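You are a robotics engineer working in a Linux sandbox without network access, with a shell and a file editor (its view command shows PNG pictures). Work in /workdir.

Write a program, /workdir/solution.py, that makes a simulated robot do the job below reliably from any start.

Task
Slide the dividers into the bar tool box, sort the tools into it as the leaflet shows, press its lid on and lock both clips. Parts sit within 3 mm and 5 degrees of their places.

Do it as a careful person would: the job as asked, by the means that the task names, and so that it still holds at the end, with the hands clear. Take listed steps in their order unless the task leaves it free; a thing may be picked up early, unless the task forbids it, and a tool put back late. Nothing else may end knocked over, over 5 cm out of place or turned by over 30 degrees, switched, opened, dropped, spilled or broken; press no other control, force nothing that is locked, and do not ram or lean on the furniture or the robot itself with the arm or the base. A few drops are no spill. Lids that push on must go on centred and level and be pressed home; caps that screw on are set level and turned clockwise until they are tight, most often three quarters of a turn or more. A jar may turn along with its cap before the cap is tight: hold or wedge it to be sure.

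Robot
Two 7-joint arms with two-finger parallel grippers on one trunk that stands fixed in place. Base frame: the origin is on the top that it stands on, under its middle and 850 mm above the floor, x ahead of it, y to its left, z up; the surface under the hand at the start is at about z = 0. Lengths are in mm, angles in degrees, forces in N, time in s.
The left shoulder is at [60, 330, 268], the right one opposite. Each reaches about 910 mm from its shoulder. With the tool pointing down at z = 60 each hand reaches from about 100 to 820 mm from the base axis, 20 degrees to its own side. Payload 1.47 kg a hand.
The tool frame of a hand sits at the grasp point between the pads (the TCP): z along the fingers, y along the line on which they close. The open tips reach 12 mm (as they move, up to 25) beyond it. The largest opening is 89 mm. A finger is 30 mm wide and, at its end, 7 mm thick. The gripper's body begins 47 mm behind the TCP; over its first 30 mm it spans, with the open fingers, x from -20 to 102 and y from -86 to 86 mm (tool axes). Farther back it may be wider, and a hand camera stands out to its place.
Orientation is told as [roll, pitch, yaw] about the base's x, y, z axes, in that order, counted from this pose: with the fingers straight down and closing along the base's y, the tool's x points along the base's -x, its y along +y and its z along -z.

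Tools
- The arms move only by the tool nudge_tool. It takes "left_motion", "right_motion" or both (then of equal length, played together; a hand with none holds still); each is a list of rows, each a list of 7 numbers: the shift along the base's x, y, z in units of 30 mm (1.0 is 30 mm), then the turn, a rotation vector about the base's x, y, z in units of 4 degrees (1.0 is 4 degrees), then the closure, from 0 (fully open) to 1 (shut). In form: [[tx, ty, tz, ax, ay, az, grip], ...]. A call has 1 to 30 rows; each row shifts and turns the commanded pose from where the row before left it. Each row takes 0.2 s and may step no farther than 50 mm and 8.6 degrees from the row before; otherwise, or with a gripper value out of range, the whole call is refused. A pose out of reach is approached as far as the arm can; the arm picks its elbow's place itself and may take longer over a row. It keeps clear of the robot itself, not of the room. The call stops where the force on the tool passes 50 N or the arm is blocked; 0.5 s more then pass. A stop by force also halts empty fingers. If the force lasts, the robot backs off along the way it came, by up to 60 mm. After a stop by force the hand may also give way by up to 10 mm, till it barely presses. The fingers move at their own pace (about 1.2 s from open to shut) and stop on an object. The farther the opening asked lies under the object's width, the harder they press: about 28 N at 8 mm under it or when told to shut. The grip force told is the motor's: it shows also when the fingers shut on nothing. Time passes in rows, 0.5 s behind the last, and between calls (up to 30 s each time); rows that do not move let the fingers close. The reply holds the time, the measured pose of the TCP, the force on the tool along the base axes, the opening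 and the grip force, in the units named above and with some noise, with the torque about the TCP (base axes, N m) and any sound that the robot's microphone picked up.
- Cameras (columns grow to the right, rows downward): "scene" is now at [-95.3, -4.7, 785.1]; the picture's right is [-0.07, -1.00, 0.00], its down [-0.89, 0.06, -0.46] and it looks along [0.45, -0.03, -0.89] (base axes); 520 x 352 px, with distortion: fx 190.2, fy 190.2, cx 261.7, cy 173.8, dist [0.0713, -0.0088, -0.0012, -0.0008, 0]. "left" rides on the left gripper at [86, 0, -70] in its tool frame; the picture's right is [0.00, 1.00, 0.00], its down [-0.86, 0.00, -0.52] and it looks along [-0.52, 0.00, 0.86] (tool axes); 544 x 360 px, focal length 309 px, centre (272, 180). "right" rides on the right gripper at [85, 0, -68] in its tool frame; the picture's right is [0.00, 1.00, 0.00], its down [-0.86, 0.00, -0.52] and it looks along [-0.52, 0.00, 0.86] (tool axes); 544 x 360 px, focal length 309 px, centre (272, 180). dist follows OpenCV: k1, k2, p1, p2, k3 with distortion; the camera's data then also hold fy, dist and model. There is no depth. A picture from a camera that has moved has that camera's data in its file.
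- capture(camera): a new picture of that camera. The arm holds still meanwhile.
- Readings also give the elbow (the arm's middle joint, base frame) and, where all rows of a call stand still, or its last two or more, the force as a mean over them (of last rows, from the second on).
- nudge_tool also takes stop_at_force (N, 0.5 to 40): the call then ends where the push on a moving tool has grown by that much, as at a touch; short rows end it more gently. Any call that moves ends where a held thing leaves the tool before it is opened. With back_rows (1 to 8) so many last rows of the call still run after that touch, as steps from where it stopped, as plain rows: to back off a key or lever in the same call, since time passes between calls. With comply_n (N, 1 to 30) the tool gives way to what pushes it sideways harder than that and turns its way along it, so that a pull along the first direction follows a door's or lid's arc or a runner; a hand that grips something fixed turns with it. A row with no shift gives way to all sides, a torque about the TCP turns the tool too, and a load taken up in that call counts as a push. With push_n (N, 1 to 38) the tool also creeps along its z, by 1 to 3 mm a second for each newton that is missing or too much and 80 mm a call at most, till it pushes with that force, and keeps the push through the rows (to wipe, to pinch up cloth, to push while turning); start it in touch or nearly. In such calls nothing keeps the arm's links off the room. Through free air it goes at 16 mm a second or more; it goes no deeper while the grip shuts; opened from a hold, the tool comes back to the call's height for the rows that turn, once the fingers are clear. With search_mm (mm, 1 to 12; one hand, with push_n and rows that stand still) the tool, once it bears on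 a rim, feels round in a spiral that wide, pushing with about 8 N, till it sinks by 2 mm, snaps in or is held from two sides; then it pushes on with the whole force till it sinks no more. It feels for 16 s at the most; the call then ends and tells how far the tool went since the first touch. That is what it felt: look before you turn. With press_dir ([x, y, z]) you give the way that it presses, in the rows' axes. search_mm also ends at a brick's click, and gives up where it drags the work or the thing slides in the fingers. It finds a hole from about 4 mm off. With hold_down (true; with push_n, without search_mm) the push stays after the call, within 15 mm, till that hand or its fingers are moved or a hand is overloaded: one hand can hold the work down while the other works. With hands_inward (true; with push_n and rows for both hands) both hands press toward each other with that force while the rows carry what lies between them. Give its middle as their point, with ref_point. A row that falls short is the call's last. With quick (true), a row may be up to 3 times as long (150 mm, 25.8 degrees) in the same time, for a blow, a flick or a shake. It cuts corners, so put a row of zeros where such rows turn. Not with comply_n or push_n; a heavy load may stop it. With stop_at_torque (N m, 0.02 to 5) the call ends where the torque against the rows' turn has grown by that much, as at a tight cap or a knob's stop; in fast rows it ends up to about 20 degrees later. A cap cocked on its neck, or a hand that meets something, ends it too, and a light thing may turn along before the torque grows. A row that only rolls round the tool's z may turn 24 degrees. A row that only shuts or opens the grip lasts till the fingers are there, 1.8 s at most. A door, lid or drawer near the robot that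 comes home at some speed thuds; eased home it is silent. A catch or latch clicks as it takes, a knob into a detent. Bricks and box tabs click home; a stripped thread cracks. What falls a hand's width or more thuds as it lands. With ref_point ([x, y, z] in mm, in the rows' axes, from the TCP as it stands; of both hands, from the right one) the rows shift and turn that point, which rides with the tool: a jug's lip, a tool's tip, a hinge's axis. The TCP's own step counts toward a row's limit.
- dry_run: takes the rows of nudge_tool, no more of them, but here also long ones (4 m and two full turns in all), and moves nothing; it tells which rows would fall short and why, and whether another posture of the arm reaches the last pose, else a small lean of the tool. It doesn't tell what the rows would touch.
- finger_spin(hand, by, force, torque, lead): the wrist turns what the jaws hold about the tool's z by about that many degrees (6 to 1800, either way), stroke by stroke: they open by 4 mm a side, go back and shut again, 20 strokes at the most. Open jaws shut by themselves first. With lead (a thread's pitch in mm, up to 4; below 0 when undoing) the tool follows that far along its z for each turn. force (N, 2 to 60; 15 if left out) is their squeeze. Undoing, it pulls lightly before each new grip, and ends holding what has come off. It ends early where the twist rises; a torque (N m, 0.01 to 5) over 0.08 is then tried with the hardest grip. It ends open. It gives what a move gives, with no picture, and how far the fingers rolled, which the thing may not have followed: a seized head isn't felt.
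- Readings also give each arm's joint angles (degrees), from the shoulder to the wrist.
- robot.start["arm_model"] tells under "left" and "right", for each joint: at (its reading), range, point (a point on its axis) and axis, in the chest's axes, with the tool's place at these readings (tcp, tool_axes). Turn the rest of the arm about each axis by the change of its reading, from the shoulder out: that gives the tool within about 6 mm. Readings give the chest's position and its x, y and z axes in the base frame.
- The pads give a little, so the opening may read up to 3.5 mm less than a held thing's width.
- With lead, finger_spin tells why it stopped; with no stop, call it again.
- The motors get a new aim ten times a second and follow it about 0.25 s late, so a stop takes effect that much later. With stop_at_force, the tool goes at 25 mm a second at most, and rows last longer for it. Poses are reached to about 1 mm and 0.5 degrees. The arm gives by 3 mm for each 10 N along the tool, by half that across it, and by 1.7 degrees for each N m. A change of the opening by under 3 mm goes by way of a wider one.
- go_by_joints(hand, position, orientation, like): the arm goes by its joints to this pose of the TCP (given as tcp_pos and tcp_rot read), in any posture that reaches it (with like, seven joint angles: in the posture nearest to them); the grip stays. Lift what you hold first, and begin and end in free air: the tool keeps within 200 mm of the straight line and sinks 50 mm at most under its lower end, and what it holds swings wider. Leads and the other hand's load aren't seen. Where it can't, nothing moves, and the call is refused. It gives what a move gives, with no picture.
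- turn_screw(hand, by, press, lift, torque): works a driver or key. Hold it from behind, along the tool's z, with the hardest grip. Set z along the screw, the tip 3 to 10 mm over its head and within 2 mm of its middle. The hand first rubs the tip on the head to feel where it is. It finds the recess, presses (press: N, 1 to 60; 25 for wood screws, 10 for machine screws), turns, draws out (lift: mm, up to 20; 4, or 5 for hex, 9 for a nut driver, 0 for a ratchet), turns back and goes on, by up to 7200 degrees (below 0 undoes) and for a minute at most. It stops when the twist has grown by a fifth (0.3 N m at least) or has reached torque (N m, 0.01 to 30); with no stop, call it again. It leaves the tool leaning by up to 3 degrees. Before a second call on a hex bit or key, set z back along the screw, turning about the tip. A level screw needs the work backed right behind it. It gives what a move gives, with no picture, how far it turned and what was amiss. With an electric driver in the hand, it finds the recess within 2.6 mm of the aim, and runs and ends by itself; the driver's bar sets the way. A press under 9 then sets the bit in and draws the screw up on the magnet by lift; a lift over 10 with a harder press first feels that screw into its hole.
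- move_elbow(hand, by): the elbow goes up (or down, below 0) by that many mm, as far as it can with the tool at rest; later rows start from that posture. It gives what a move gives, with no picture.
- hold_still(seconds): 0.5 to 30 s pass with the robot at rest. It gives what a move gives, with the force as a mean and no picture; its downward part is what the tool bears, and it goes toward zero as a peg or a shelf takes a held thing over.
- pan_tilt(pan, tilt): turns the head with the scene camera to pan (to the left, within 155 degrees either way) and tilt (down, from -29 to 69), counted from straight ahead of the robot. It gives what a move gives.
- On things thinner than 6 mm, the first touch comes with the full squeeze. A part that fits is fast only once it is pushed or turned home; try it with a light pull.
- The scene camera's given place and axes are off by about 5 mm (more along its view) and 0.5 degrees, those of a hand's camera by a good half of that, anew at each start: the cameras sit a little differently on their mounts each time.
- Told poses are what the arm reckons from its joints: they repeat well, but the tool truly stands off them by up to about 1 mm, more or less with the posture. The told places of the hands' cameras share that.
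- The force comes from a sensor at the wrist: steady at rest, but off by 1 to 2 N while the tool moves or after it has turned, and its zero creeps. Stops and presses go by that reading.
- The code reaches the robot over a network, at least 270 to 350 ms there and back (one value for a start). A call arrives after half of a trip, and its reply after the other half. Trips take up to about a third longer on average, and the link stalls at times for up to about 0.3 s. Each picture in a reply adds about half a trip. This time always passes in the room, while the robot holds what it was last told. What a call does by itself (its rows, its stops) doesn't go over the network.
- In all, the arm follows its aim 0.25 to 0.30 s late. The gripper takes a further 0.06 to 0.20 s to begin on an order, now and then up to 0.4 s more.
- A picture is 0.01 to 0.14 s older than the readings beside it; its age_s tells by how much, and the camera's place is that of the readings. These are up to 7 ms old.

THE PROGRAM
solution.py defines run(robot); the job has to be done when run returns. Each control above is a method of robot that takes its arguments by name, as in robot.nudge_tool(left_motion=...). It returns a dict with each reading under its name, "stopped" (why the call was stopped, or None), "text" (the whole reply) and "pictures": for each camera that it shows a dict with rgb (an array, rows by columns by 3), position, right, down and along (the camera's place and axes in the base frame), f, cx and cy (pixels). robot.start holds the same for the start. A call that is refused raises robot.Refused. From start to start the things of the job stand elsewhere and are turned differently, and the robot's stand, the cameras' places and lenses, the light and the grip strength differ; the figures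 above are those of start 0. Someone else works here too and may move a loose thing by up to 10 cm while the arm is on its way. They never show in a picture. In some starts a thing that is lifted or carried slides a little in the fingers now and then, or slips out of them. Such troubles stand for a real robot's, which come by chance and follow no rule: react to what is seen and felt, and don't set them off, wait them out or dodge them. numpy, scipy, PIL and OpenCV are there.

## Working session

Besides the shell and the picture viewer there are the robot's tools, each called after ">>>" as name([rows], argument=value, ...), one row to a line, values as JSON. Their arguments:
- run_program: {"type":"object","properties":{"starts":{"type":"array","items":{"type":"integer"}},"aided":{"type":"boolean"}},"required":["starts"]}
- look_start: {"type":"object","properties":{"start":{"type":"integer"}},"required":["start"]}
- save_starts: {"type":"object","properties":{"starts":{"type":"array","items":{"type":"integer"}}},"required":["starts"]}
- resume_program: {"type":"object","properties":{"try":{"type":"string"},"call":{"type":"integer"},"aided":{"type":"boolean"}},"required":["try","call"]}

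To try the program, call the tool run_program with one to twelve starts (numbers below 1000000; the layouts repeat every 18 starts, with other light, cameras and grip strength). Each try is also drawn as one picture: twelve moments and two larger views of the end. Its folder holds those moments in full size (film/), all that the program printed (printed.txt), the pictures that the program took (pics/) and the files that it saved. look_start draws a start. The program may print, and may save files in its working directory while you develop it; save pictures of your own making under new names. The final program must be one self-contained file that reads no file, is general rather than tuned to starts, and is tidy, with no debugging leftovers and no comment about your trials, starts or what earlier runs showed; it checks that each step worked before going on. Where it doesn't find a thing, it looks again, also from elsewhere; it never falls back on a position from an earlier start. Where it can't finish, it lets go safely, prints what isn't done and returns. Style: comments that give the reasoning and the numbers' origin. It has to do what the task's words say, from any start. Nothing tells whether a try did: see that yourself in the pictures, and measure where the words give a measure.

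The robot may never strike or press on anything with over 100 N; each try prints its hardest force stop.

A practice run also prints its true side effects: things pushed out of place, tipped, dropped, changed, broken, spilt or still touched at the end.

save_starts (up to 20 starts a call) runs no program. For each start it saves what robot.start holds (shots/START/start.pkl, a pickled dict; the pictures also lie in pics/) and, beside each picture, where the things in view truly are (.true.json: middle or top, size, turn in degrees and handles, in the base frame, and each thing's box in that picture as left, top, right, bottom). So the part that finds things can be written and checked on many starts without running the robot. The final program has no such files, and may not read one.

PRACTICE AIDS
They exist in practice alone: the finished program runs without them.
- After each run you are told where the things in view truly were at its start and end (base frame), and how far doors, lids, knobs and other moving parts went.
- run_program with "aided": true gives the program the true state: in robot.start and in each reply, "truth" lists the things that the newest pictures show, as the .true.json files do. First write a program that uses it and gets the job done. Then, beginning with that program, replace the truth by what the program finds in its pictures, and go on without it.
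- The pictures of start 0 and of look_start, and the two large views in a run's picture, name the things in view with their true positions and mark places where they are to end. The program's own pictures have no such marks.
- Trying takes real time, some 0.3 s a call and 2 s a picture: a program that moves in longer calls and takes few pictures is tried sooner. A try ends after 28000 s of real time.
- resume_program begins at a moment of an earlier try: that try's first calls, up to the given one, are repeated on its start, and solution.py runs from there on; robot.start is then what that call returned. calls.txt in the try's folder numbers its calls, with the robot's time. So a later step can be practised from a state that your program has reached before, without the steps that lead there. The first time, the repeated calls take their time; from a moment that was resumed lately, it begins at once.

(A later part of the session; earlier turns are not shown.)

```bash
cd /workdir/dev; cat p3_things.py
```

```text
# ---------------------------------------------------------------------------------------------
# The things.  Their sizes were measured in pictures and by touch.
# ---------------------------------------------------------------------------------------------

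FLOOR, RIM, LID_TOP = 4.0, 86.0, 90.0           # heights of the box
TRAY_FLOOR = 6.0
HALF_TURN = pose(yaw=180)

# The tool's pose in a thing's frame, the width that is gripped, and the opening on the way in.
Grasp = collections.namedtuple('Grasp', 'cost frame width opening')

# How a thing is slid in its compartment: the tips' height above its middle, the hand's yaw, the
# openings to reach in with and to hold it, and along which of the box's axes the fingers have
# room to go to it; along the other they fetch it as they close.
Slide = collections.namedtuple('Slide', 'height yaw free holding axes')


def pinch(at, width, yaw=0.0, pitch=0.0, inset=0.0):
    """The tool's pose with the finger tips `inset` beyond a point."""
    return tool_pose(at, yaw, pitch) @ pose([0, 0, inset - tip_reach(width)])


class Hold:
    """Moves a held thing by its own poses, which are given in some frame."""

    def __init__(self, arm, in_hand, frame):
        self.arm, self.in_hand, self.frame = arm, in_hand, frame

    def tool(self, where):
        return self.frame @ where @ inverse(self.in_hand)

    def go(self, where, step=30.0):
        self.arm.steer(self.tool(where), step)

    def feel(self, where, force, step=5.0):
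        return self.arm.feel(self.tool(where), force, step)

    def set_down(self, where, force=3.0):
        """Lower the thing till it stands.  It may hang some 15 mm lower than it was gripped."""
        self.go(raised(where, 80))
        return self.feel(raised(where, -3), force) < 20


class Thing:
    """How a thing looks, how it is gripped and how it goes into its place in the box."""

    half = None                 # half of its size along its own axes
    pieces = None
    lying = None                # its pieces when it does not stand, if they are other ones
    doubles = ()                # turns that leave its outline nearly as it was
    sure = 0.6                  # the least agreement of its outlines with a close view
    sure_packed = 0.5           # the same for a view of the whole box
    sure_fallen = 0.5           # and for two views when it lies anyhow
    near_enough = 2.0           # the task allows 3; the rest is for the error of the measurement
    round = False               # the same all round its z axis
    squeeze_to = 0.0            # the opening that is asked for to hold it
    slack = 6.0                 # how far the fingers can open in its compartment
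    carry_height = TALLEST_LOOSE_THING + 5      # of its lowest point
    slide = None
    retrievable = True          # whether it can be taken out of its compartment again

    def __init__(self, name, place=None):
        self.name, self.place = name, place
        self.pose = None
        self.seen_by = None     # the arms' ideas of a spot differ by 2 to 3, so each has to look
        self.fallen = False     # whether it may lie anyhow: over an edge, or on another thing
        self.packed = False

    def looks(self, frame):
        return self.lying if self.lying and abs(frame[2, 2]) < 0.7 else self.pieces

    def freedom(self, frame):
        """How it can differ from this pose while it stays on the table: see fit."""
        return (0, 1) if self.round and abs(frame[2, 2]) > 0.9 else (0, 1, 5)

    def spins(self):
        """The turns about its z axis that leave it as it was."""
        return [pose(yaw=yaw) for yaw in range(0, 360, 18 if self.round else 180)]

    def rests(self):
        """The ways in which it can lie on the table, the handiest first."""
        return [pose()]

    def rough_grasps(self):
        """Grasps that serve to set it down elsewhere, or to stand it up."""
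        return self.grasps()

    def hull(self):
        return ring(self.half[0], self.half[2], -self.half[2]) if self.round else slab(*self.half)

    def heights(self, frame):
        """Its lowest and its highest point."""
        heights = apply(frame, self.hull())[:, 2]
        return heights.min(), heights.max()

    def covers(self, points):
        return (abs(apply(inverse(self.pose), points)) < self.half + 4).all(-1).any()

    def balls(self):
        radius = np.clip(self.half.min(), 6, 27)
        rows = [np.linspace(-h, h, int(np.ceil(h / 20)) + 1) for h in (self.half - radius).clip(0)]
        return np.array([(*middle, radius) for middle in itertools.product(*rows)])

    def blocks(self):
        top = self.heights(self.pose)[1]
        if self.round and abs(self.pose[2, 2]) > 0.99:
            return [block(*self.pose[:2, 3], top, radius=self.half[0])]
        plan = np.float32(apply(self.pose, self.hull())[:, :2])
        middle, (long, wide), yaw = cv2.minAreaRect(plan)
        return [block(*middle, top, long / 2, wide / 2, yaw=yaw)]

    def close_view(self, arm):
        top = at_height(self.pose, self.heights(self.pose)[1])
        try:
            return arm.look(top[:3, 3], 170 + 0.6 * self.half[0], tilts=(0, 15, 30))
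        except NoWay:
            return arm.look(top[:3, 3], 260)

    def misplacement(self, box):
        """The shift, in the box's axes, and the angle by which it is off its place."""
        now = inverse(box) @ self.pose
        angle = angle_between(now[:3, 2], self.place[:3, 2])
        if not self.round:
            angle = max(angle, abs(wrap(angle_between(now[:3, 0], self.place[:3, 0]), 180)))
        return now[:3, 3] - self.place[:3, 3], angle

    def confined(self, frame):
        """A pose in the box as it was seen, corrected for what is known by other means."""
        return frame

    def releases(self, grasp):
        """The poses in the box in which it may be let go."""
        return [self.place, self.place @ HALF_TURN]

    def asides(self):
        """The shifts from its place that are tried in turn as long as it catches."""
        return 2.5 * np.array([(0, 0, 0), (1, 0, 0), (0, 1, 0), (-1, 0, 0), (0, -1, 0)])

    def put(self, hold, where):
        """Bring it down from above the box; tells whether it felt right."""
        return hold.set_down(where)

    def nudge(self, job, shift):
        """Correct a small misplacement without lifting it; False if that cannot be done."""
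        height, yaw, free, holding, axes = self.slide
        shift = shift * axes
        arm, tool = job.reach_in([pinch(self.place[:3, 3] + shift + UP * height, free, yaw + turn)
                                  for turn in (0, 180)], free, 33)
        if arm.feel(tool, 4, step=3) > 2:
            raise Trouble('the fingers did not get down to it')
        arm.grip(holding)
        arm.move(shifted(arm.aim, -job.box.pose[:3, :3] @ shift), step=2)
        arm.grip(free)
        return True


class Box(Thing):
    half = np.array([127, 97, 43.0])
    sure = 0.4
    clips = [Piece(slab((end * 142, end * 153.5), 43.5, (53,)), BLUE, 1,
                   lambda points: abs(points[:, 0]) > 147) for end in (1, -1)]
    pieces = clips + [Piece(slab(119.3, 90.3, (RIM,), 5), DARK),
                      Piece(slab(123, 94, (RIM,), 6), LIGHT),
                      Piece(slab(120.6, 90.8, (FLOOR,), 3), ANY, 0.5)]
    footprint = np.array([(x, y, 5, 0) for x in range(-154, 155, 14) for y in range(-96, 97, 12)
                          if abs(x) < 130 or abs(y) < 50], float)
    # The label and the dividers' guides tell its front from its back.
    marks = [Piece(slab(30, (-92,), (41, 57)), ANY, 2)] + [
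        Piece(apply(pose([x, y, 0], yaw=yaw), slab((-4, 0), 3.5, (FLOOR, 48)))) for x, y, yaw in
        ((120, 41.5, 0), (-120, 41.5, 180), (-120, -25, 180), (-40.5, -90, -90), (40.5, -90, -90))]

    def hull(self):
        return slab(127, 97, (0, RIM))

    def blocks(self):
        """The walls, the open clips and their hinges."""
        return blocks_in(self.pose, [part for s in (1, -1) for part in (
            (s * 123.5, 0, RIM, 3.5, 97), (0, s * 93.5, RIM, 127, 3.5),
            (s * 140, 0, 60, 14, 45), (s * 130, 0, 74, 5, 52))])

    def close_view(self, arm):
        """From 270 above, the whole box fits into a picture that lies along it."""
        middle, yaw = apply(self.pose, [0, 0, 50]), heading(self.pose[:, 0])
        try:
            return arm.look(middle, 270, spins=(yaw, yaw + 180), tilts=(0, 15))
        except NoWay:
            return arm.look(middle, 330)


class Divider(Thing):
    sure_packed, sure_fallen, near_enough = 0.3, 0.7, 2.8
    doubles = [pose(roll=180)]

    def __init__(self, name, size, ribs, place):
        super().__init__(name, place)
        self.half, self.ribs = np.array([size / 2, 1.5, 27.5]), ribs
        self.pieces = [Piece(slab(*self.half), BLUE)]
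        # The grooves between its ribs run out at its lower edge only.
        self.lying = self.pieces + [Piece(slab((x - 2, x + 2), 1.5, (-27.5, -17)), DARK, 0.15,
                                          lambda points: abs(points[:, 2] + 22) < 4) for x in ribs]
        self.proud = np.inf     # how far it stands above its seat, at the most, as last felt

    def hull(self):
        return np.vstack([slab(*self.half)] + [slab((x,), 6.5, (-27.5, 17)) for x in self.ribs])

    def rests(self):
        return [pose(), pose(roll=90)]

    def grasps(self):
        """Best by its middle, even on a rib: held beside that it tilts when it slides."""
        spots = [(x, 13 if x in self.ribs else 3) for x in (0, 14, -14, 23, -23, 40, -40)
                 if abs(x) < self.half[0] - 20 and not any(0 < abs(x - r) < 22 for r in self.ribs)]
        return [Grasp(abs(pitch) / 15 + shallow / 7 + abs(x) / 12,
                      pinch([x, 0, 10.5 - width + shallow], width, 0, pitch), width, width + 14)
                for x, width in spots for shallow in (0, 7) for pitch in (0, 20, -20)
                if not (x and pitch)]

    def rough_grasps(self):
        """Lying flat, it is taken by its long edges, away from where the other hand will grip."""
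        spots = (30,) if self.half[0] < 60 else (48, 28) if self.half[0] < 100 else (60, 90, 30)
        return [Grasp(rank + (7 - inset) / 4 + abs(pitch) / 10,
                      pose([end * x, 0, 0], roll=90) @ pinch([0, 0, 0], 55, yaw, pitch, inset),
                      54.3, 66)
                for rank, x in enumerate(spots) for end in (1, -1) for yaw in (0, 180)
                for pitch, inset in ((0, 7), (0, 4.5), (0, 1.2), (20, 1), (-20, 1))]

    def confined(self, frame):
        """Its ends are hidden in the guides, but the walls leave it no room to shift that way."""
        across = self.place[:3, 1] * (inverse(self.place) @ frame)[1, 3]
        return pose(self.place[:3, 3] + across + UP * np.clip(self.proud, 0, 45), frame[:3, :3])

    def misplacement(self, box):
        """That of the worse end: one that has missed its guide is at least 5 off."""
        ends = [[-self.half[0], 0, 0], [self.half[0], 0, 0]]
        shifts = apply(inverse(box) @ self.pose, ends) - apply(self.place, ends)
        return max(shifts, key=length), super().misplacement(box)[1]

    def asides(self):
        return [self.place[:3, :2] @ by for by in ((0, 0), (0, 2), (0, -2), (3, 0), (-3, 0))]

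    def put(self, hold, where):
        """One end is laid against the box's wall and slid down it into the guide."""
        lead = -1 if where[:2, 0].sum() > 0 else 1
        corner = np.array([lead * self.half[0], 0, -27.5])
        # The long one has only 2 mm of play between two walls, so it enters one end first.
        tilt = 4 * lead * (self.half[0] > 100)

        def at(beyond, height, pitch=0.0):
            moved = pose(corner + [lead * beyond, 0, height - FLOOR], pitch=pitch)
            return where @ moved @ pose(-corner)

        hold.go(at(-3.5, RIM + 18, tilt))
        height = RIM - 9 + hold.feel(at(-3.5, RIM - 10, tilt), 3)
        if height > RIM - (3 if tilt else 6):
            return False
        hold.go(at(1.8, height, tilt), step=2)
        if tilt:
            hold.feel(at(1.6, height), 4, step=2)
        self.proud = hold.feel(at(1.0, FLOOR - 4), 6) - 4
        return self.proud < 16

    def nudge(self, job, shift):
        """One that is in its guides but stands proud is pressed home."""
        if length(shift[:2]) > self.near_enough or shift[2] < 1:
            return False
        top = self.place @ pinch([0, 0, 27.5], 0, 90)
        arm, tool = job.reach_in([top, top @ HALF_TURN], 0, shift[2] + 10)
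        before, self.proud = self.proud, arm.feel(raised(tool, -10), 12, step=3) - 10
        return self.proud < before - 1


class Charger(Thing):
    half = np.array([20, 12, 29.0])
    slide = Slide(-4, 0, 34, 0, (1, 0, 0))
    pieces = [Piece(slab(19.5, 11.5, (12,), 2), LIGHT, 0.5),
              Piece(slab(20, 12, (-29, 13), 2), ANY, 1.5)]
    lying = [Piece(slab(20, 12, (-29, 13), 2), cue) for cue in (ANY, LIGHT)] + [
        Piece(slab((x - 1, x + 1), 3.2, (13, 29)), DARK, 0.5, lambda points: points[:, 2] > 16)
        for x in (-6.3, 6.3)]
    doubles = [pose([0, 0, -8], pitch=pitch) @ pose([0, 0, 8]) for pitch in (90, 180, 270)]
    sure_packed, sure_fallen = 0.58, 0.52

    def looks(self, frame):
        """Only its prongs tell whether it stands or lies on its narrow side."""
        return self.lying if self.fallen else self.pieces

    def grasps(self):
        return [Grasp(abs(pitch) / 15, pinch([0, 0, 3], 24, 0, pitch, 7), 24, 44)
                for pitch in (0, 15, -15, 30, -30)]

    def rests(self):
        return [pose(), pose(roll=90), pose(pitch=90)]

    def rough_grasps(self):
        return [Grasp(abs(pitch) / 30, pinch([0, 0, -3], width, yaw, pitch, -2), width, width + 16)
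                for pitch in (0, 20, -20, 45, -45, 90, -90) for width, yaw in ((24, 0), (40, 90))]

    def releases(self, grasp):
        """A leaning hand has to lean away from the end wall."""
        return [where for where in super().releases(grasp) if (where @ grasp.frame)[0, 2] < 0.01]


class Roll(Thing):
    half = np.array([29, 29, 20.0])
    sure, sure_fallen, round, slack = 0.72, 0.7, True, 5.0
    slide = Slide(12, 90, 1, 11, (1, 1, 0))     # fingers that are 11 apart just fill its hole
    pieces = [Piece(ring(29, 20)), Piece(ring(20.2, 20), DARK, 2), Piece(ring(29, -20, 20))]
    lying = [Piece(ring(29, -20, 20), cue) for cue in (ANY, LIGHT)]

    def grasps(self):
        """Its compartment has no room for two fingers beside it, so its wall is pinched."""
        return [Grasp(0, pinch([20.7, 0, 4], 17, yaw), 16.7, 28) for yaw in (90, -90)]

    def rests(self):
        return [pose(), pose(pitch=90)]

    def rough_grasps(self):
        return [Grasp(abs(pitch) / 60, pinch([0, 0, 3], 58, 0, pitch, 5), 57.5, 78)
                for pitch in (0, 20, -20, 45, -45, 60, -60)] + self.grasps() + [
            Grasp(1, pose(pitch=90) @ pinch([0, 0, 8], 40, 90), 39.5, 54)]

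    def releases(self, grasp):
        return [shifted(self.place, [-7, 0, 0])]        # leaves room for the outer finger


class Cup(Thing):
    half = np.array([26.3, 26.3, 24.0])
    sure, sure_fallen, round, slack = 0.7, 0.58, True, 10.0
    squeeze_to = 45.0           # thin plastic: this presses with about 15 N
    slide = Slide(14, 0, 64, squeeze_to, (1, 1, 0))
    pieces = [Piece(ring(26.8, 24), LIGHT, 0.5), Piece(ring(24.8, 24), DARK, 0.5),
              Piece(ring(26.3, 24)),
              Piece(np.vstack([ring(25, 22), ring(17, -24)]), ANY, 1, lambda p: p[:, 2] < 18)]
    lying = [Piece(ring(26.3, 24), LIGHT, 0.6), Piece(ring(26, 24, 9), ANY, 0.6)] + [
        Piece(np.vstack([ring(23, 9), ring(16.3, -24)]), cue, 0.7, lambda p: p[:, 2] < 8)
        for cue in (ANY, LIGHT)]
    upturned = [Piece(ring(26, 9)), Piece(ring(26, 9, 24), LIGHT), Piece(ring(16.3, -24))]

    def looks(self, frame):
        return self.upturned if frame[2, 2] < -0.7 else super().looks(frame)

    def hull(self):
        return np.vstack([ring(26, 24, 9), ring(16.3, -24)])

    def grasps(self):
        return [Grasp(abs(pitch) / 15, pinch([0, 0, 20], 52, 0, pitch, 8), 51.5, 72)
                for pitch in (0, 15, -15, 30, -30)]

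    def rests(self):
        return [pose(), pose(pitch=74), pose(pitch=90), pose(pitch=180)]

    def rough_grasps(self):
        return [Grasp((72 - opening) / 10, pinch([0, 0, z], 52, 0, side * pitch, 5), 51.5, opening)
                for pitch, z in ((0, 20), (40, 20), (60, 18), (80, 16), (115, 12), (150, 9))
                for side in (1, -1) for opening in (72, 60)]


class Whisk(Thing):
    half = np.array([27, 27, 52.5])
    sure, round, slack = 0.48, True, 4.0
    slide = Slide(16.5, 90, 47, 36, (0, 1, 0))  # no room beside it: the tips hold it from above
    pieces = [Piece(ring(27, 52)), Piece(ring(27, -52, 52)),
              Piece(np.vstack([ring(23.5, 46), ring(11, -5)]), DARK)]
    # When it lies, its handle and its head show through the clear case.
    lying = [Piece(ring(11.3, -49.5, -5), BROWN, 1, lambda points: points[:, 2] < -7),
             Piece(np.vstack([ring(12.5, 0), ring(20.5, 18), ring(23.5, 30), ring(24, 38)]),
                   BROWN, 1, lambda points: abs(points[:, 2] - 20) < 17.5),
             Piece(ring(13.5, -5, 0), DARK, 0.5), Piece(ring(27, -52, 52))]
    doubles = [pose(pitch=180)]

    def grasps(self):
        """Aslant, so that the hand clears the table both while it stands and when it lies."""
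        return [Grasp(abs(60 - abs(pitch)) / 20, pinch([0, 0, 36], 54, 0, pitch, 5), 53.2, 76)
                for pitch in (60, -60, 75, -75, 45, -45, 85, -85)]

    def rests(self):
        return [pose(), pose(pitch=90)]

    def rough_grasps(self):
        return [Grasp(0, pinch([0, 0, z], 54, 0, side * pitch, 5), 53.2, 68) for side in (1, -1)
                for pitch, z in ((0, 36), (20, 36), (45, 36), (60, 36), (90, 0), (130, -30))]

    def releases(self, grasp):
        """Its foot is on the floor, the held end 12 degrees up: only the tips fit beside it."""
        return [pose([78, -77.5, FLOOR], roll=12) @ pose([0, 52.5, 27], roll=-90)
                @ pose(yaw=90 * np.sign(grasp.frame[0, 2]))]

    def put(self, hold, where):
        hold.go(shifted(where, [0, 3, 92]))
        hold.feel(shifted(where, [0, 3, 25]), 3)
        return hold.feel(raised(where, -3), 3) < 20


def bundle(half_length):
    """Seven straws: six of them lie round the middle one."""
    ends = [6.7 * np.exp(1j * turn) + 3.3 * np.exp(1j * (turn + aside))
            for turn in np.arange(6) * np.pi / 3 for aside in (-0.4, 0.4)]
    return np.array([(x, p.real, p.imag) for x in (-half_length, half_length) for p in ends])


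class Straws(Thing):
    """The hand does not fit into their lane, so one end is set down and the other let sink."""

    half = np.array([100, 10, 9.0])
    slack, carry_height, retrievable = 4.0, 150.0, False
    near_enough = 2.6
    incline = skid = off_wall = None

    def grasps(self):
        return [Grasp(pitch / 20 + abs(roll) / 4,
                      pose([84 - pitch / 3, 0, pitch / 4 + abs(roll) / 5], roll=roll)
                      @ pinch([0, 0, -6], 20, 0, pitch) @ spin, 19.2, 27)
                for roll in (0, 15, -15) for pitch in (0, 20) for spin in self.spins()
                if not (roll and pitch)]

    def rough_grasps(self):
        return [grasp._replace(frame=shifted(grasp.frame, [back, 0, 0]))
                for back in (-80, -40, 0) for grasp in self.grasps()]

    def blocks(self):
        return blocks_in(self.pose, [(0, 0, 3, 100, 10), (0, 0, 9, 100, 6.5)])

    def releases(self, grasp):
        roll = np.degrees(np.arctan(grasp.frame[2, 1] / grasp.frame[1, 1]))
        return [shifted(self.place, [0, 0.7, 0]) @ spin
                @ pose([self.skid - 100, 0, -9], pitch=-self.incline)
                @ pose([100, 0, 9], roll=-roll) for spin in self.spins()]

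    def put(self, hold, where):
        hold.go(shifted(where, [0, -self.off_wall, 100]))
        left = hold.feel(shifted(where, [0, -self.off_wall, 5]), 2)
        if left > 25:
            return False
        hold.go(raised(where, 5 + 1.2 * left), step=2)
        hold.feel(raised(where, -4), 1.5, step=2)
        return True

    def nudge(self, job, shift):
        """The shut fingers draw it along its lane; they lean so as to miss the other bundle."""
        if abs(shift[0]) < 1.6:
            return False
        top = pose([45, min(self.place[1, 3] + 7, 72), FLOOR + 19], roll=8)
        arm, tool = job.reach_in([top @ pinch([0, 0, 0], 0, yaw) for yaw in (90, -90)], 0, 70)
        if arm.feel(raised(tool, 2), 3) > 2:
            raise Trouble('the fingers did not get down to it')
        arm.press(2.5, -UP)
        arm.press(2.5, -UP, tool, shifted(tool, -job.box.pose[:3, 0] * shift[0]))
        return True


class WhiteStraws(Straws):
    sure, sure_packed = 0.5, 0.37
    pieces = [Piece(bundle(100), LIGHT), Piece(bundle(13.2), GREEN)]
    incline, skid, off_wall = 28.5, 6.3, 4.0    # the outer finger has to stay above the rim


class BlackStraws(Straws):
    sure, sure_packed = 0.45, 0.55
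    pieces = [Piece(bundle(100), DARK, 2),
              Piece(bundle(14), LIGHT, 1, lambda points: abs(points[:, 0]) > 13.9)]
    incline, skid, off_wall = 19.5, 2.8, 0.0    # the inner finger has to stay above the divider


class Lid(Thing):
    half = np.array([127, 97, 18.0])
    sure, slack = 0.65, 16.0
    home = False                # whether it has been heard or felt to go home
    pieces = [Piece(slab(48, 7, (10, 18), 1), BLUE),            # the handle
              Piece(slab(119, 89, (-8,), 4), YELLOW),           # inside its blue seal
              Piece(slab(127, 97, (-18, -5), 2))]

    def grasps(self):
        return [Grasp(abs(pitch) / 10, pinch([0, 0, 2 + abs(pitch) / 6], 14, 0, pitch), 14, 40)
                for pitch in (0, 20, -20)]

    def blocks(self):
        return blocks_in(self.pose, [(0, 0, -5, 127, 97), (0, 0, 18, 48, 7)])

    def confined(self, frame):
        """Once it is home, the box's rim centres it."""
        return self.place if self.home else raised(frame, 4)

    def asides(self):
        return np.vstack([super().asides(), super().asides()[1:] @ rot(2, 45) * 1.5])

    def put(self, hold, where):
        """Where it has caught on the rim it stands 3 or more too high."""
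        hold.go(raised(where, 25))
        hold.arm.heard = ''
        proud = hold.feel(raised(where, -8), 15, step=3) - 8
        self.home = 'snap' in hold.arm.heard
        return self.home or abs(proud) < 1.5

    def nudge(self, job, shift):
        """Press on its handle, and feel whether that is at the right height."""
        top = shifted(self.place, shift * (1, 1, 0))
        arm, tool = job.reach_in([top @ pinch([0, 0, 18], 0, yaw) for yaw in (90, -90)], 0, 25)
        arm.heard = ''
        proud = arm.feel(raised(tool, -15), 25, step=3) - 15
        self.home = 'snap' in arm.heard or abs(proud) < 1.5
        return self.home


def packing_list():
    """The leaflet's steps in their order, with each thing's place in the box."""
    return [
        Divider('long divider', 238, (-40.5, 40.5), pose([0, 41.5, 31.5])),
        Divider('left cross divider', 128, (0,), pose([-40.5, -25, 31.5], yaw=90)),
        Divider('right cross divider', 128, (0,), pose([40.5, -25, 31.5], yaw=90)),
        Divider('short divider', 77, (), pose([-81, -25, 31.5])),
        Charger('charger', pose([-81, 8.25, 33])),
        Roll('sticker roll', pose([-81, -58.25, 24])),
        *(Cup(f'cup {n + 1}', pose([0, -25, 28 + 14 * n])) for n in range(3)),
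        Whisk('whisk', pose([81, -25, 31], roll=-90)),
        WhiteStraws('white straws', pose([0, 79.3, 13])),
        BlackStraws('black straws', pose([0, 58.7, 13])),
        Lid('lid', pose([0, 0, 97]))]
```

```bash
cd /workdir/dev; sed -n 1,440p p4_job.py
```

```text
# ---------------------------------------------------------------------------------------------
# The job
# ---------------------------------------------------------------------------------------------

TABLE_MIDDLE, TABLE_REACH = pose([300, 0, 0]), (360, 660)       # all that the hands can get at
LEAFLET = [Piece(apply(pose(pitch=27), slab((0,), 210, 148.5)), LIGHT)]     # A3, leaning back
LEAFLET_EDGES = [Piece(slab(67, 210, (z,)), LIGHT, 1, lambda p, z=z: p[:, 0] * z > 5000)
                 for z in (-132, 132)]
PITCHERS = [Piece(corners * scale + at, cue)
            for scale, at in ((1, 0), ([0.95, 0.95, 0.9], [159, -130, 0]))
            for corners, cue in ((ring(92, 298), LIGHT),
                                 (np.vstack([ring(96, 270, 295), ring(72, 0)]), ANY))]
TRAY = [Piece(slab(140, 155, (10,), 8), YELLOW)]
RACK = [(0, 0, 0), (75, -40, 0), (-75, -40, 0), (-95, -80, 0)]      # the dividers' pegs on a tray

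# A clip is 26 long and 83 wide, and turns about x = 130.5, z = 70.  Open, it hangs down too
# steeply to be pushed shut from outside, so the shut fingers first bear on its side and draw it
# up.  Then their edge pushes it home, beside its thumb tab.  These are the tracks of their tips.
CLIP_LIFT = [(136.3 + 26 * np.cos(turn), 62, 46 + 26 * np.sin(turn))
             for turn in np.radians([-50, -30, -10, 10, 30])]
CLIP_PUSH = [(176, 31, 60), (150, 31, 78)]
# The hand's lean away from the clip's side and its yaw, as far as they keep it off the lid.
CLIP_STANCES = [(0, 0), (0, 180), (12, 0), (12, 180), (25, 180), (-12, 0), (-12, 180)]

STRAIGHT_ENOUGH = 3.5       # the task allows 5 degrees

Route = collections.namedtuple('Route', 'cost arm grasp spin joints where into_box')
Team = collections.namedtuple('Team', 'cost arm side path joints press press_joints')


def views_of(frame, views, count=3):
    """The views that show a pose nearest to their middle."""
    point = frame[None, :3, 3]
    views = sorted(views, key=lambda view: abs(view.project(point)[0] - view.centre)
                   + 300 * (not view.shows(view.project(point))[0]))
    return views[:count]


def detect(pieces, start, views, radius, turns=(0,), count=4, settle=None):
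    """(agreement, pose) for the likeliest poses of a thing, the best first."""
    found = []
    for frame in search(pieces, start, views, radius, turns, count):
        frame = settle(frame) if settle else frame
        near = views_of(frame, views)
        frame = fit(pieces, frame, near, (0, 1, 5) if len(turns) > 1 else (0, 1),
                    reaches=(5, 3, 2, 1.5))
        found.append((agreement(pieces, frame, near), frame))
    return sorted(found, key=lambda option: -option[0])


def polish(thing, frame, views):
    """(agreement, pose) after fits from all round a pose: one alone can stick at a wrong edge."""
    pieces, free = thing.looks(frame), thing.freedom(frame)
    best = agreement(pieces, frame, views), frame
    level = rot(2, heading(frame[:, 0 if abs(frame[2, 2]) > 0.7 else 2]))
    offsets = [(x, y, 0) for x in range(-25, 26, 5) for y in (-5, 0, 5) if abs(x * y) <= 25]
    offsets += [(0, y, turn) for y in (-2, 2) for turn in (-2.5, 2.5) if 5 in free]
    for _ in range(3):
        score, frame = best
        for x, y, turn in offsets:
            start = pose(frame[:3, 3] + level @ (x, y, 0), rot(2, turn) @ frame[:3, :3])
            found = fit(pieces, start, views, free)
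            best = max(best, (agreement(pieces, found, views), found), key=lambda pair: pair[0])
        if best[0] < score + 0.02:
            break
    return best


def pin_down(thing, frame, views):
    """(agreement, pose) of a thing that may be propped up; `frame` is its pose if it is not."""
    def judged(frame):
        return agreement(pieces, frame, views), frame

    def best_of(frames):
        return max(map(judged, frames), key=lambda pair: pair[0])

    def near(frame):
        return search(pieces, frame, views, 15, np.arange(-12, 13, 3), step=2)[0]

    pieces, starts = thing.looks(frame), []
    for lift in (0, 7, 15, 25, 38, 55):
        starts.append(raised(frame, lift))
        for axis, half in zip(frame[:3, :3].T, thing.half):
            if abs(axis[2]) < 0.5 and 0 < lift < half / 2:
                slope = np.cross(UP, axis) * np.degrees(lift / half)
                starts += [pose(starts[-1][:3, 3], turn_of(sign * slope) @ frame[:3, :3])
                           for sign in (1, -1)]
    level = polish(thing, near(frame), views)
    fits = [fit(pieces, near(start), views, range(6), reaches=(7, 5, 3, 2, 1.5))
            for start in starts]
    propped = best_of([level[1]] + [found for found in fits if found[2, :3] @ frame[2, :3] > 0.8])
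    frame = propped[1] if propped[0] > level[0] + 0.05 else level[1]
    return best_of(frame @ double for double in [pose(), *thing.doubles]
                   if thing.looks(frame @ double) is pieces)


class Job:
    def __init__(self, robot):
        self.robot = robot
        self.room = Room()
        self.arms = left, right = Arm(robot, 'left', self.room), Arm(robot, 'right', self.room)
        left.other, right.other = right, left
        self.box = Box('box')
        self.things = packing_list()
        self.trays = []
        self.open_clips = {'right clip': 0, 'left clip': 180}
        self.working = left
        self.lost_near = TABLE_MIDDLE
        self.doubted = np.inf       # see still_there

    # Finding things

    def note(self, thing, frame):
        thing.pose = frame
        self.room.groups[thing.name] = thing.blocks()

    def ground(self, point):
        """The height of what a thing stands on there."""
        for frame, half, height in [(self.box.pose, (120, 90), FLOOR)] + [
                (tray, (140, 155), TRAY_FLOOR) for tray in self.trays]:
            if frame is not None and all(abs(apply(inverse(frame), point)[:2]) < half):
                return height
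        return 0.0

    def grounded(self, thing, frame):
        if thing is self.box:
            return at_height(frame, 0)
        return raised(frame, self.ground(frame[:3, 3]) - thing.heights(frame)[0])

    def spot(self, thing, views, start, radius, turn=180, count=3, sure=None):
        """Find a thing within so many mm and degrees of a pose, where no other one is known."""
        step = min(15, 300 / length(thing.half[:2]))
        turns = np.arange(-turn, turn, step) if 5 in thing.freedom(start) else (0,)
        for score, frame in detect(thing.looks(start), start, views, radius, turns, count,
                                   lambda frame: self.grounded(thing, frame)):
            if score >= (sure or thing.sure) and not self.taken(thing, frame):
                self.note(thing, frame)
                return True
        return False

    def sightings(self, thing, views, middle, radius):
        """(agreement, pose) for the ways in which a thing may show in views, however it lies."""
        found, step = [], min(15, 300 / length(thing.half[:2]))
        for rest in thing.rests():
            start = self.grounded(thing, pose(middle[:3, 3]) @ rest)
            turns = np.arange(0, 360, step) if 5 in thing.freedom(start) else (0,)
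            found += detect(thing.looks(start), start, views, radius, turns, 8,
                            lambda frame: self.grounded(thing, frame))
        return [(score, frame) for score, frame in found
                if score > 0.75 * thing.sure_fallen and not self.taken(thing, frame)]

    def taken(self, thing, frame):
        """Whether a thing in this pose would run through another one."""
        if thing is self.box:
            lid = self.things[-1]
            return lid.pose is not None and lid.covers(apply(frame, UP * 20))
        spine = apply(frame, np.outer(np.linspace(-0.7, 0.7, 21), [thing.half[0], 0, 0]))
        return any(other.covers(spine) for other in self.things
                   if other is not thing and other.pose is not None)

    def note_leaflet(self, frame):
        slope = [(0.51 * z + 33, 0, z + 5, 100, 210) for z in range(0, 265, 12)]
        beside = [(200, -600, 200, 200, 380)]           # a basket and bottles stand to its right
        self.room.groups['leaflet'] = blocks_in(at_height(frame, 0), slope + beside)

    def find_tall_things(self):
        """The leaflet and two pitchers stand in the arms' way; the head's camera finds them."""
        views = []
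        for pan in (0, 25):
            self.robot.pan_tilt(pan=pan, tilt=56)
            views.append(View(self.robot.capture(camera='scene')['pictures']['scene']))
        found = []
        for rough, pieces in ((LEAFLET_EDGES, LEAFLET), (PITCHERS, PITCHERS)):
            start = pose([650, 0, 133 * (pieces is LEAFLET)])
            frames = [fit(pieces, frame, views, reaches=(12, 8, 8)) for frame in
                      search(rough, start, views, (250, 700), range(-30, 31, 3), 5, step=5)]
            found.append(max(frames, key=lambda frame: agreement(pieces, frame, views)))
        leaflet, pitchers = found
        self.note_leaflet(leaflet)
        # Bodies and handles, 15 mm larger than they are because this camera is coarse.
        self.room.groups['pitchers'] = [
            block(*apply(pitchers, top), radius=radius) for top, radius in (
                ((-8, -8, 309), 112), ((-109, 30, 280), 40),
                ((140, -138, 285), 108), ((15, -160, 260), 35))]
        self.room.groups['unseen'] = [block(300, y, 260, 500, 200) for y in (900, -900)]
        return leaflet

    def survey(self, aside=0):
        """Pictures of the whole table, from 430 above it."""
        views = []
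        for arm in self.arms[::-1]:
            for x, y in ((340, 540), (430, 330), (450, 90), (270, 180), (120, 110)):
                target = [x + aside, arm.side * (y - aside), 0]
                spins = arm.outward(target) + 90 + aside + np.array([0, 30, -30])
                try:
                    views.append(arm.look(target, 430, spins))
                except NoWay:
                    continue
        return views

    def calibrate(self, arm):
        """Views of the box from several sides agree only if the camera's mount is right."""
        views, frame = [], self.box.pose
        for x, distance, spin in ((-90, 340, 0), (0, 270, 0), (0, 270, 180), (90, 340, 180)):
            for turn in (0, 30, -30):
                try:
                    views.append(arm.look(apply(frame, [x, 0, 50]), distance,
                                          [heading(frame[:, 0]) + spin + turn]))
                    break
                except NoWay:
                    continue
        # The box has many parallel edges, so a fit has to begin within 3 mm of the truth.
        fits = []
        for guess in itertools.product((-3, 3), (-3, 3), (-9, -3, 3, 9)):
            arm.mount[:] = pose(guess)
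            start = search(Box.pieces, frame, views, 12, np.arange(-3, 4, 1.5))[0]
            found = fit(Box.pieces, start, views, mount=arm.mount)
            fits.append((agreement(Box.pieces, found, views), found, arm.mount.copy()))
        _, frame, arm.mount[:] = max(fits, key=lambda option: option[0])
        frame = fit(Box.pieces, frame, views, mount=arm.mount)
        self.note(self.box, max((frame, frame @ HALF_TURN),
                                key=lambda frame: agreement(Box.marks, frame, views)))
        return views

    def take_stock(self):
        for arm in self.arms:
            arm.park()
        leaflet = self.find_tall_things()
        views, lid = [], self.things[-1]
        for aside in (0, 50, -50):
            views += self.survey(aside)
            self.trays = [frame for _, frame in detect(TRAY, TABLE_MIDDLE, views, TABLE_REACH,
                                                       np.arange(0, 180, 1.5))[:2]]
            # The lid comes first because it could be taken for the box.
            self.spot(lid, views, raised(TABLE_MIDDLE, 24), TABLE_REACH, 90)
            if self.spot(self.box, views, TABLE_MIDDLE, TABLE_REACH, 90, 6, sure=0.3):
                break
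        else:
            raise Trouble('the box is nowhere to be seen')
        for tray in self.trays:
            self.room.ground += blocks_in(tray, [(0, 0, TRAY_FLOOR, 140, 155)])
        for arm in self.arms:
            views += self.calibrate(arm)
        self.note_leaflet(fit(LEAFLET, leaflet, views, reaches=(25, 15, 8, 5)))
        dividers = self.things[:4]
        rack = [Piece(slab(*divider.half) + at, BLUE) for divider, at in zip(dividers, RACK)]
        score, frame = detect(rack, raised(TABLE_MIDDLE, TRAY_FLOOR + 27.5), views, TABLE_REACH,
                              np.arange(0, 360, 2), 12)[0]
        if score > 0.5:
            self.room.groups['pegs'] = blocks_in(frame, [(0, -40, -20, 135, 46)])
            for divider, at in zip(dividers, RACK):
                self.note(divider, frame @ pose(at))
        for thing in sorted(self.things[4:], key=lambda thing: isinstance(thing, Cup)):
            self.spot(thing, views, raised(TABLE_MIDDLE, thing.half[2] + 3), TABLE_REACH, 90, 8,
                      sure=0.85 * thing.sure)

    def leads(self, thing, around):
        """Batches of sightings: near a pose, on the whole table, and from other standpoints."""
        arm = self.arms[int(around[1, 3] < 0)]
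        with contextlib.suppress(NoWay):
            yield self.sightings(thing, [arm.look(around[:3, 3] * (1, 1, 0), 430)], around, 220)
        for aside in (0, 50):
            views = self.survey(aside)
            yield self.sightings(thing, views, TABLE_MIDDLE, TABLE_REACH)
            # The views of a thing that is propped up do not coincide, so each is searched alone.
            yield [sighting for view in views
                   for sighting in self.sightings(thing, [view], TABLE_MIDDLE, TABLE_REACH)]

    def hunt(self, thing, around):
        """Search for a thing that may have fallen, and look closely at the likeliest spots."""
        thing.fallen, found, tried = True, [(0, None, None)], []
        for sightings in self.leads(thing, around):
            limit = len(tried) + 4
            for _, frame in sorted(sightings, key=lambda option: -option[0]):
                if len(tried) == limit or found[-1][0] > thing.sure + 0.22:
                    break
                if all(length(frame[:2, 3] - spot) > 30 for spot in tried):
                    tried.append(frame[:2, 3])
                    arm = self.arms[int(frame[1, 3] < 0)]
                    self.note(thing, frame)
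                    with contextlib.suppress(NoWay):
                        found.append((*self.examine(thing, arm), arm))
            score, frame, thing.seen_by = max(found, key=lambda option: option[0])
            if score > thing.sure_fallen:
                return self.note(thing, frame)
            self.forget(thing)
        raise Missing(f'the {thing.name} is nowhere to be seen')

    def examine(self, thing, arm):
        """(agreement, pose) of a fallen thing in two close views from different sides."""
        views = [thing.close_view(arm), arm.look(thing.pose[:3, 3], 250, tilts=(30, 45, 15))]
        sightings = sorted(self.sightings(thing, views[:1], thing.pose, 40),
                           key=lambda option: -option[0])
        return max((pin_down(thing, frame, views) for _, frame in sightings[:3]),
                   key=lambda option: option[0], default=(0, None))

    def locate(self, thing, arm):
        """A close view of a thing, which is sought farther and farther if it has been moved."""
        before, thing.seen_by = thing.pose, None
        if thing.fallen:
            score, frame = self.examine(thing, arm)
            if score < 0.9 * thing.sure_fallen:
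                return self.hunt(thing, before)
            thing.seen_by = arm
            return self.note(thing, frame)
        for attempt in range(5):
            before, view = thing.pose, thing.close_view(arm)
            if not self.spot(thing, [view], before, 18, 12, 2):
                views = self.survey(attempt * 15) if attempt else [arm.look(before[:3, 3], 400)]
                if not self.spot(thing, views, before, 130, 90) and thing is not self.box:
                    return self.hunt(thing, before)
            elif length(difference(before, thing.pose)[0]) < 12:
                self.note(thing, polish(thing, thing.pose, [view])[1])
                thing.seen_by = arm
                return view
        raise Missing(f'the {thing.name} cannot be made out')

    def see_box(self, arm):
        view = self.locate(self.box, arm)
        for thing in self.things:
            if thing.packed:
                self.note(thing, self.box.pose @ thing.place)
        return view

    def still_there(self, thing, arm):
        """A last look from the hand that is about to grip.  It is a poor view, so a doubt that
        a closer look has not borne out is not raised again."""
        if length(thing.pose[:3, 3] - self.doubted) < 5:
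            return True
        pieces, views = thing.looks(thing.pose), [arm.view()]
        frame = fit(pieces, thing.pose, views, (0, 1), reaches=(3, 1.5))
        there = agreement(pieces, frame, views) > 0.6 * thing.sure
        self.doubted = np.inf if there else thing.pose[:3, 3]
        return there

    def box_has_moved(self, arm):
        """The load may hide the box, so it counts as moved only if it shows better elsewhere."""
        box, views = self.box, [arm.view()]
        score, frame = detect(box.pieces, box.pose, views, 120, np.arange(-30, 31, 2), 2)[0]
        return (length(difference(box.pose, frame)[0]) > 15
                and score > max(0.6, agreement(box.pieces, box.pose, views) + 0.15))

    def near_place(self, thing):
        shift, angle = thing.misplacement(self.box.pose)
        return max(length(shift), angle) < 6 if thing.fallen else max(length(shift[:2]), angle) < 25

    def inspect(self, thing, arm):
        """Measure where a thing has come to lie in the box."""
        self.forget(thing)
        views = [self.see_box(arm)]
        start = self.box.pose @ thing.place
        turns = np.arange(-12, 13, 3) if 5 in thing.freedom(start) else (0,)
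        frame = detect(thing.looks(start), start, views, 12, turns, 2)[0][1]
        score, frame = polish(thing, frame, views)
        if score < thing.sure_packed * (1 if thing.fallen else 0.7) or (
                isinstance(thing, Cup) and score < polish(thing, raised(frame, -14), views)[0]):
            raise Trouble('it is not to be seen near its place')
        self.note(thing, self.box.pose @ thing.confined(inverse(self.box.pose) @ frame))
        thing.seen_by, thing.fallen = arm, False

    def forget(self, thing):
        thing.pose = None
        self.room.groups.pop(thing.name, None)

    # Choosing how to take a thing

    def contents(self):
        return ['box'] + [thing.name for thing in self.things if thing.packed]

    def everything(self):
        return ['box'] + [thing.name for thing in self.things]

    @staticmethod
    def hover(tool, thing, in_hand):
        return raised(tool, thing.carry_height - thing.heights(tool @ in_hand)[0])

    @staticmethod
    def easiest(arm, paths, width, ignore):
        """(cost, index, first posture) of the best of some straight ways down."""
        best = (np.inf, None, None)
        if not paths:
            return best
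        paths = np.array([np.linspace(*path, 4) for path in paths])
        gaps = arm.hand_gap(paths, width, ignore).min(1)
        askew = abs(paths[:, -1, 2, 1])         # the slope of the line on which the fingers close
        tightness = ((45, 5, 0) - gaps[:, None]).clip(0) @ (1 / 12, 1 / 3, 2) + 20 * askew ** 2
        # As a last resort the hand, which goes down by feel, may brush a neighbour.
        tightness[(gaps < -6) | (askew > 0.7)] = np.inf
        for index in np.argsort(tightness):
            if tightness[index] >= best[0]:
                break
            cost, joints = arm.plan(paths[index][[0, -1]])
            if cost + tightness[index] < best[0]:
                best = (cost + tightness[index], index, joints)
        return best

    def descents(self, thing, grasp, frames):
        tools = [frame @ grasp.frame for frame in frames]
        return [(self.hover(tool, thing, inverse(grasp.frame)), tool) for tool in tools]

    def best_release(self, thing, arm, grasp, spots=None):
        """(cost, pose in the box's frame) to let go at one of some spots, or else in its place."""
        if spots == []:
            return 0.0, None
        frames, ignore = (spots, []) if spots else (thing.releases(grasp), self.contents())
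        cost, index, _ = self.easiest(arm, self.descents(thing, grasp, self.box.pose @ frames),
                                      grasp.width, ignore + [thing.name])
        return cost, frames[index or 0]

    def best_route(self, thing, grasps, failed, spots=None):
        """The arm and the grasp that suit both the pick and the release best."""
        best = Route(np.inf, *[None] * 6)
        spins, around = thing.spins(), [] if thing.fallen else ['pegs']
        if self.near_place(thing):      # the fingers fit in only the way in which they came out
            spins, around = [pose(), HALF_TURN], self.contents()
        for grasp, arm in itertools.product(grasps, self.arms):
            cost = grasp.cost + 3 * sum(np.allclose(route.grasp.frame, grasp.frame)
                                        for route in failed if route.arm is arm)
            if cost >= best.cost:
                continue
            pick, spin, joints = self.easiest(arm, self.descents(thing, grasp, thing.pose @ spins),
                                              grasp.opening, around + [thing.name])
            if cost + pick >= best.cost:
                continue
            put, where = self.best_release(thing, arm, grasp, spots)
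            if cost + pick + put < best.cost:
                best = Route(cost + pick + put, arm, grasp, spins[spin], joints, where,
                             spots is None)
        return best

    def free_spots(self, thing):
        """A few level spots on the table with much room round them."""
        points = np.mgrid[180:481:20, -560:561:20, 5:6].reshape(3, -1).T
        radius = length(thing.half[:2])
        gaps = self.room.gaps(np.c_[points, np.full(len(points), radius)], [thing.name],
                              self.arms[0].columns())
        spots = []
        for index in np.argsort(-np.minimum(gaps, 90) + abs(points[:, 1]) / 15):
            levels = {self.ground(point) for point in points[index] + ring(radius + 12, 0)[::3]}
```

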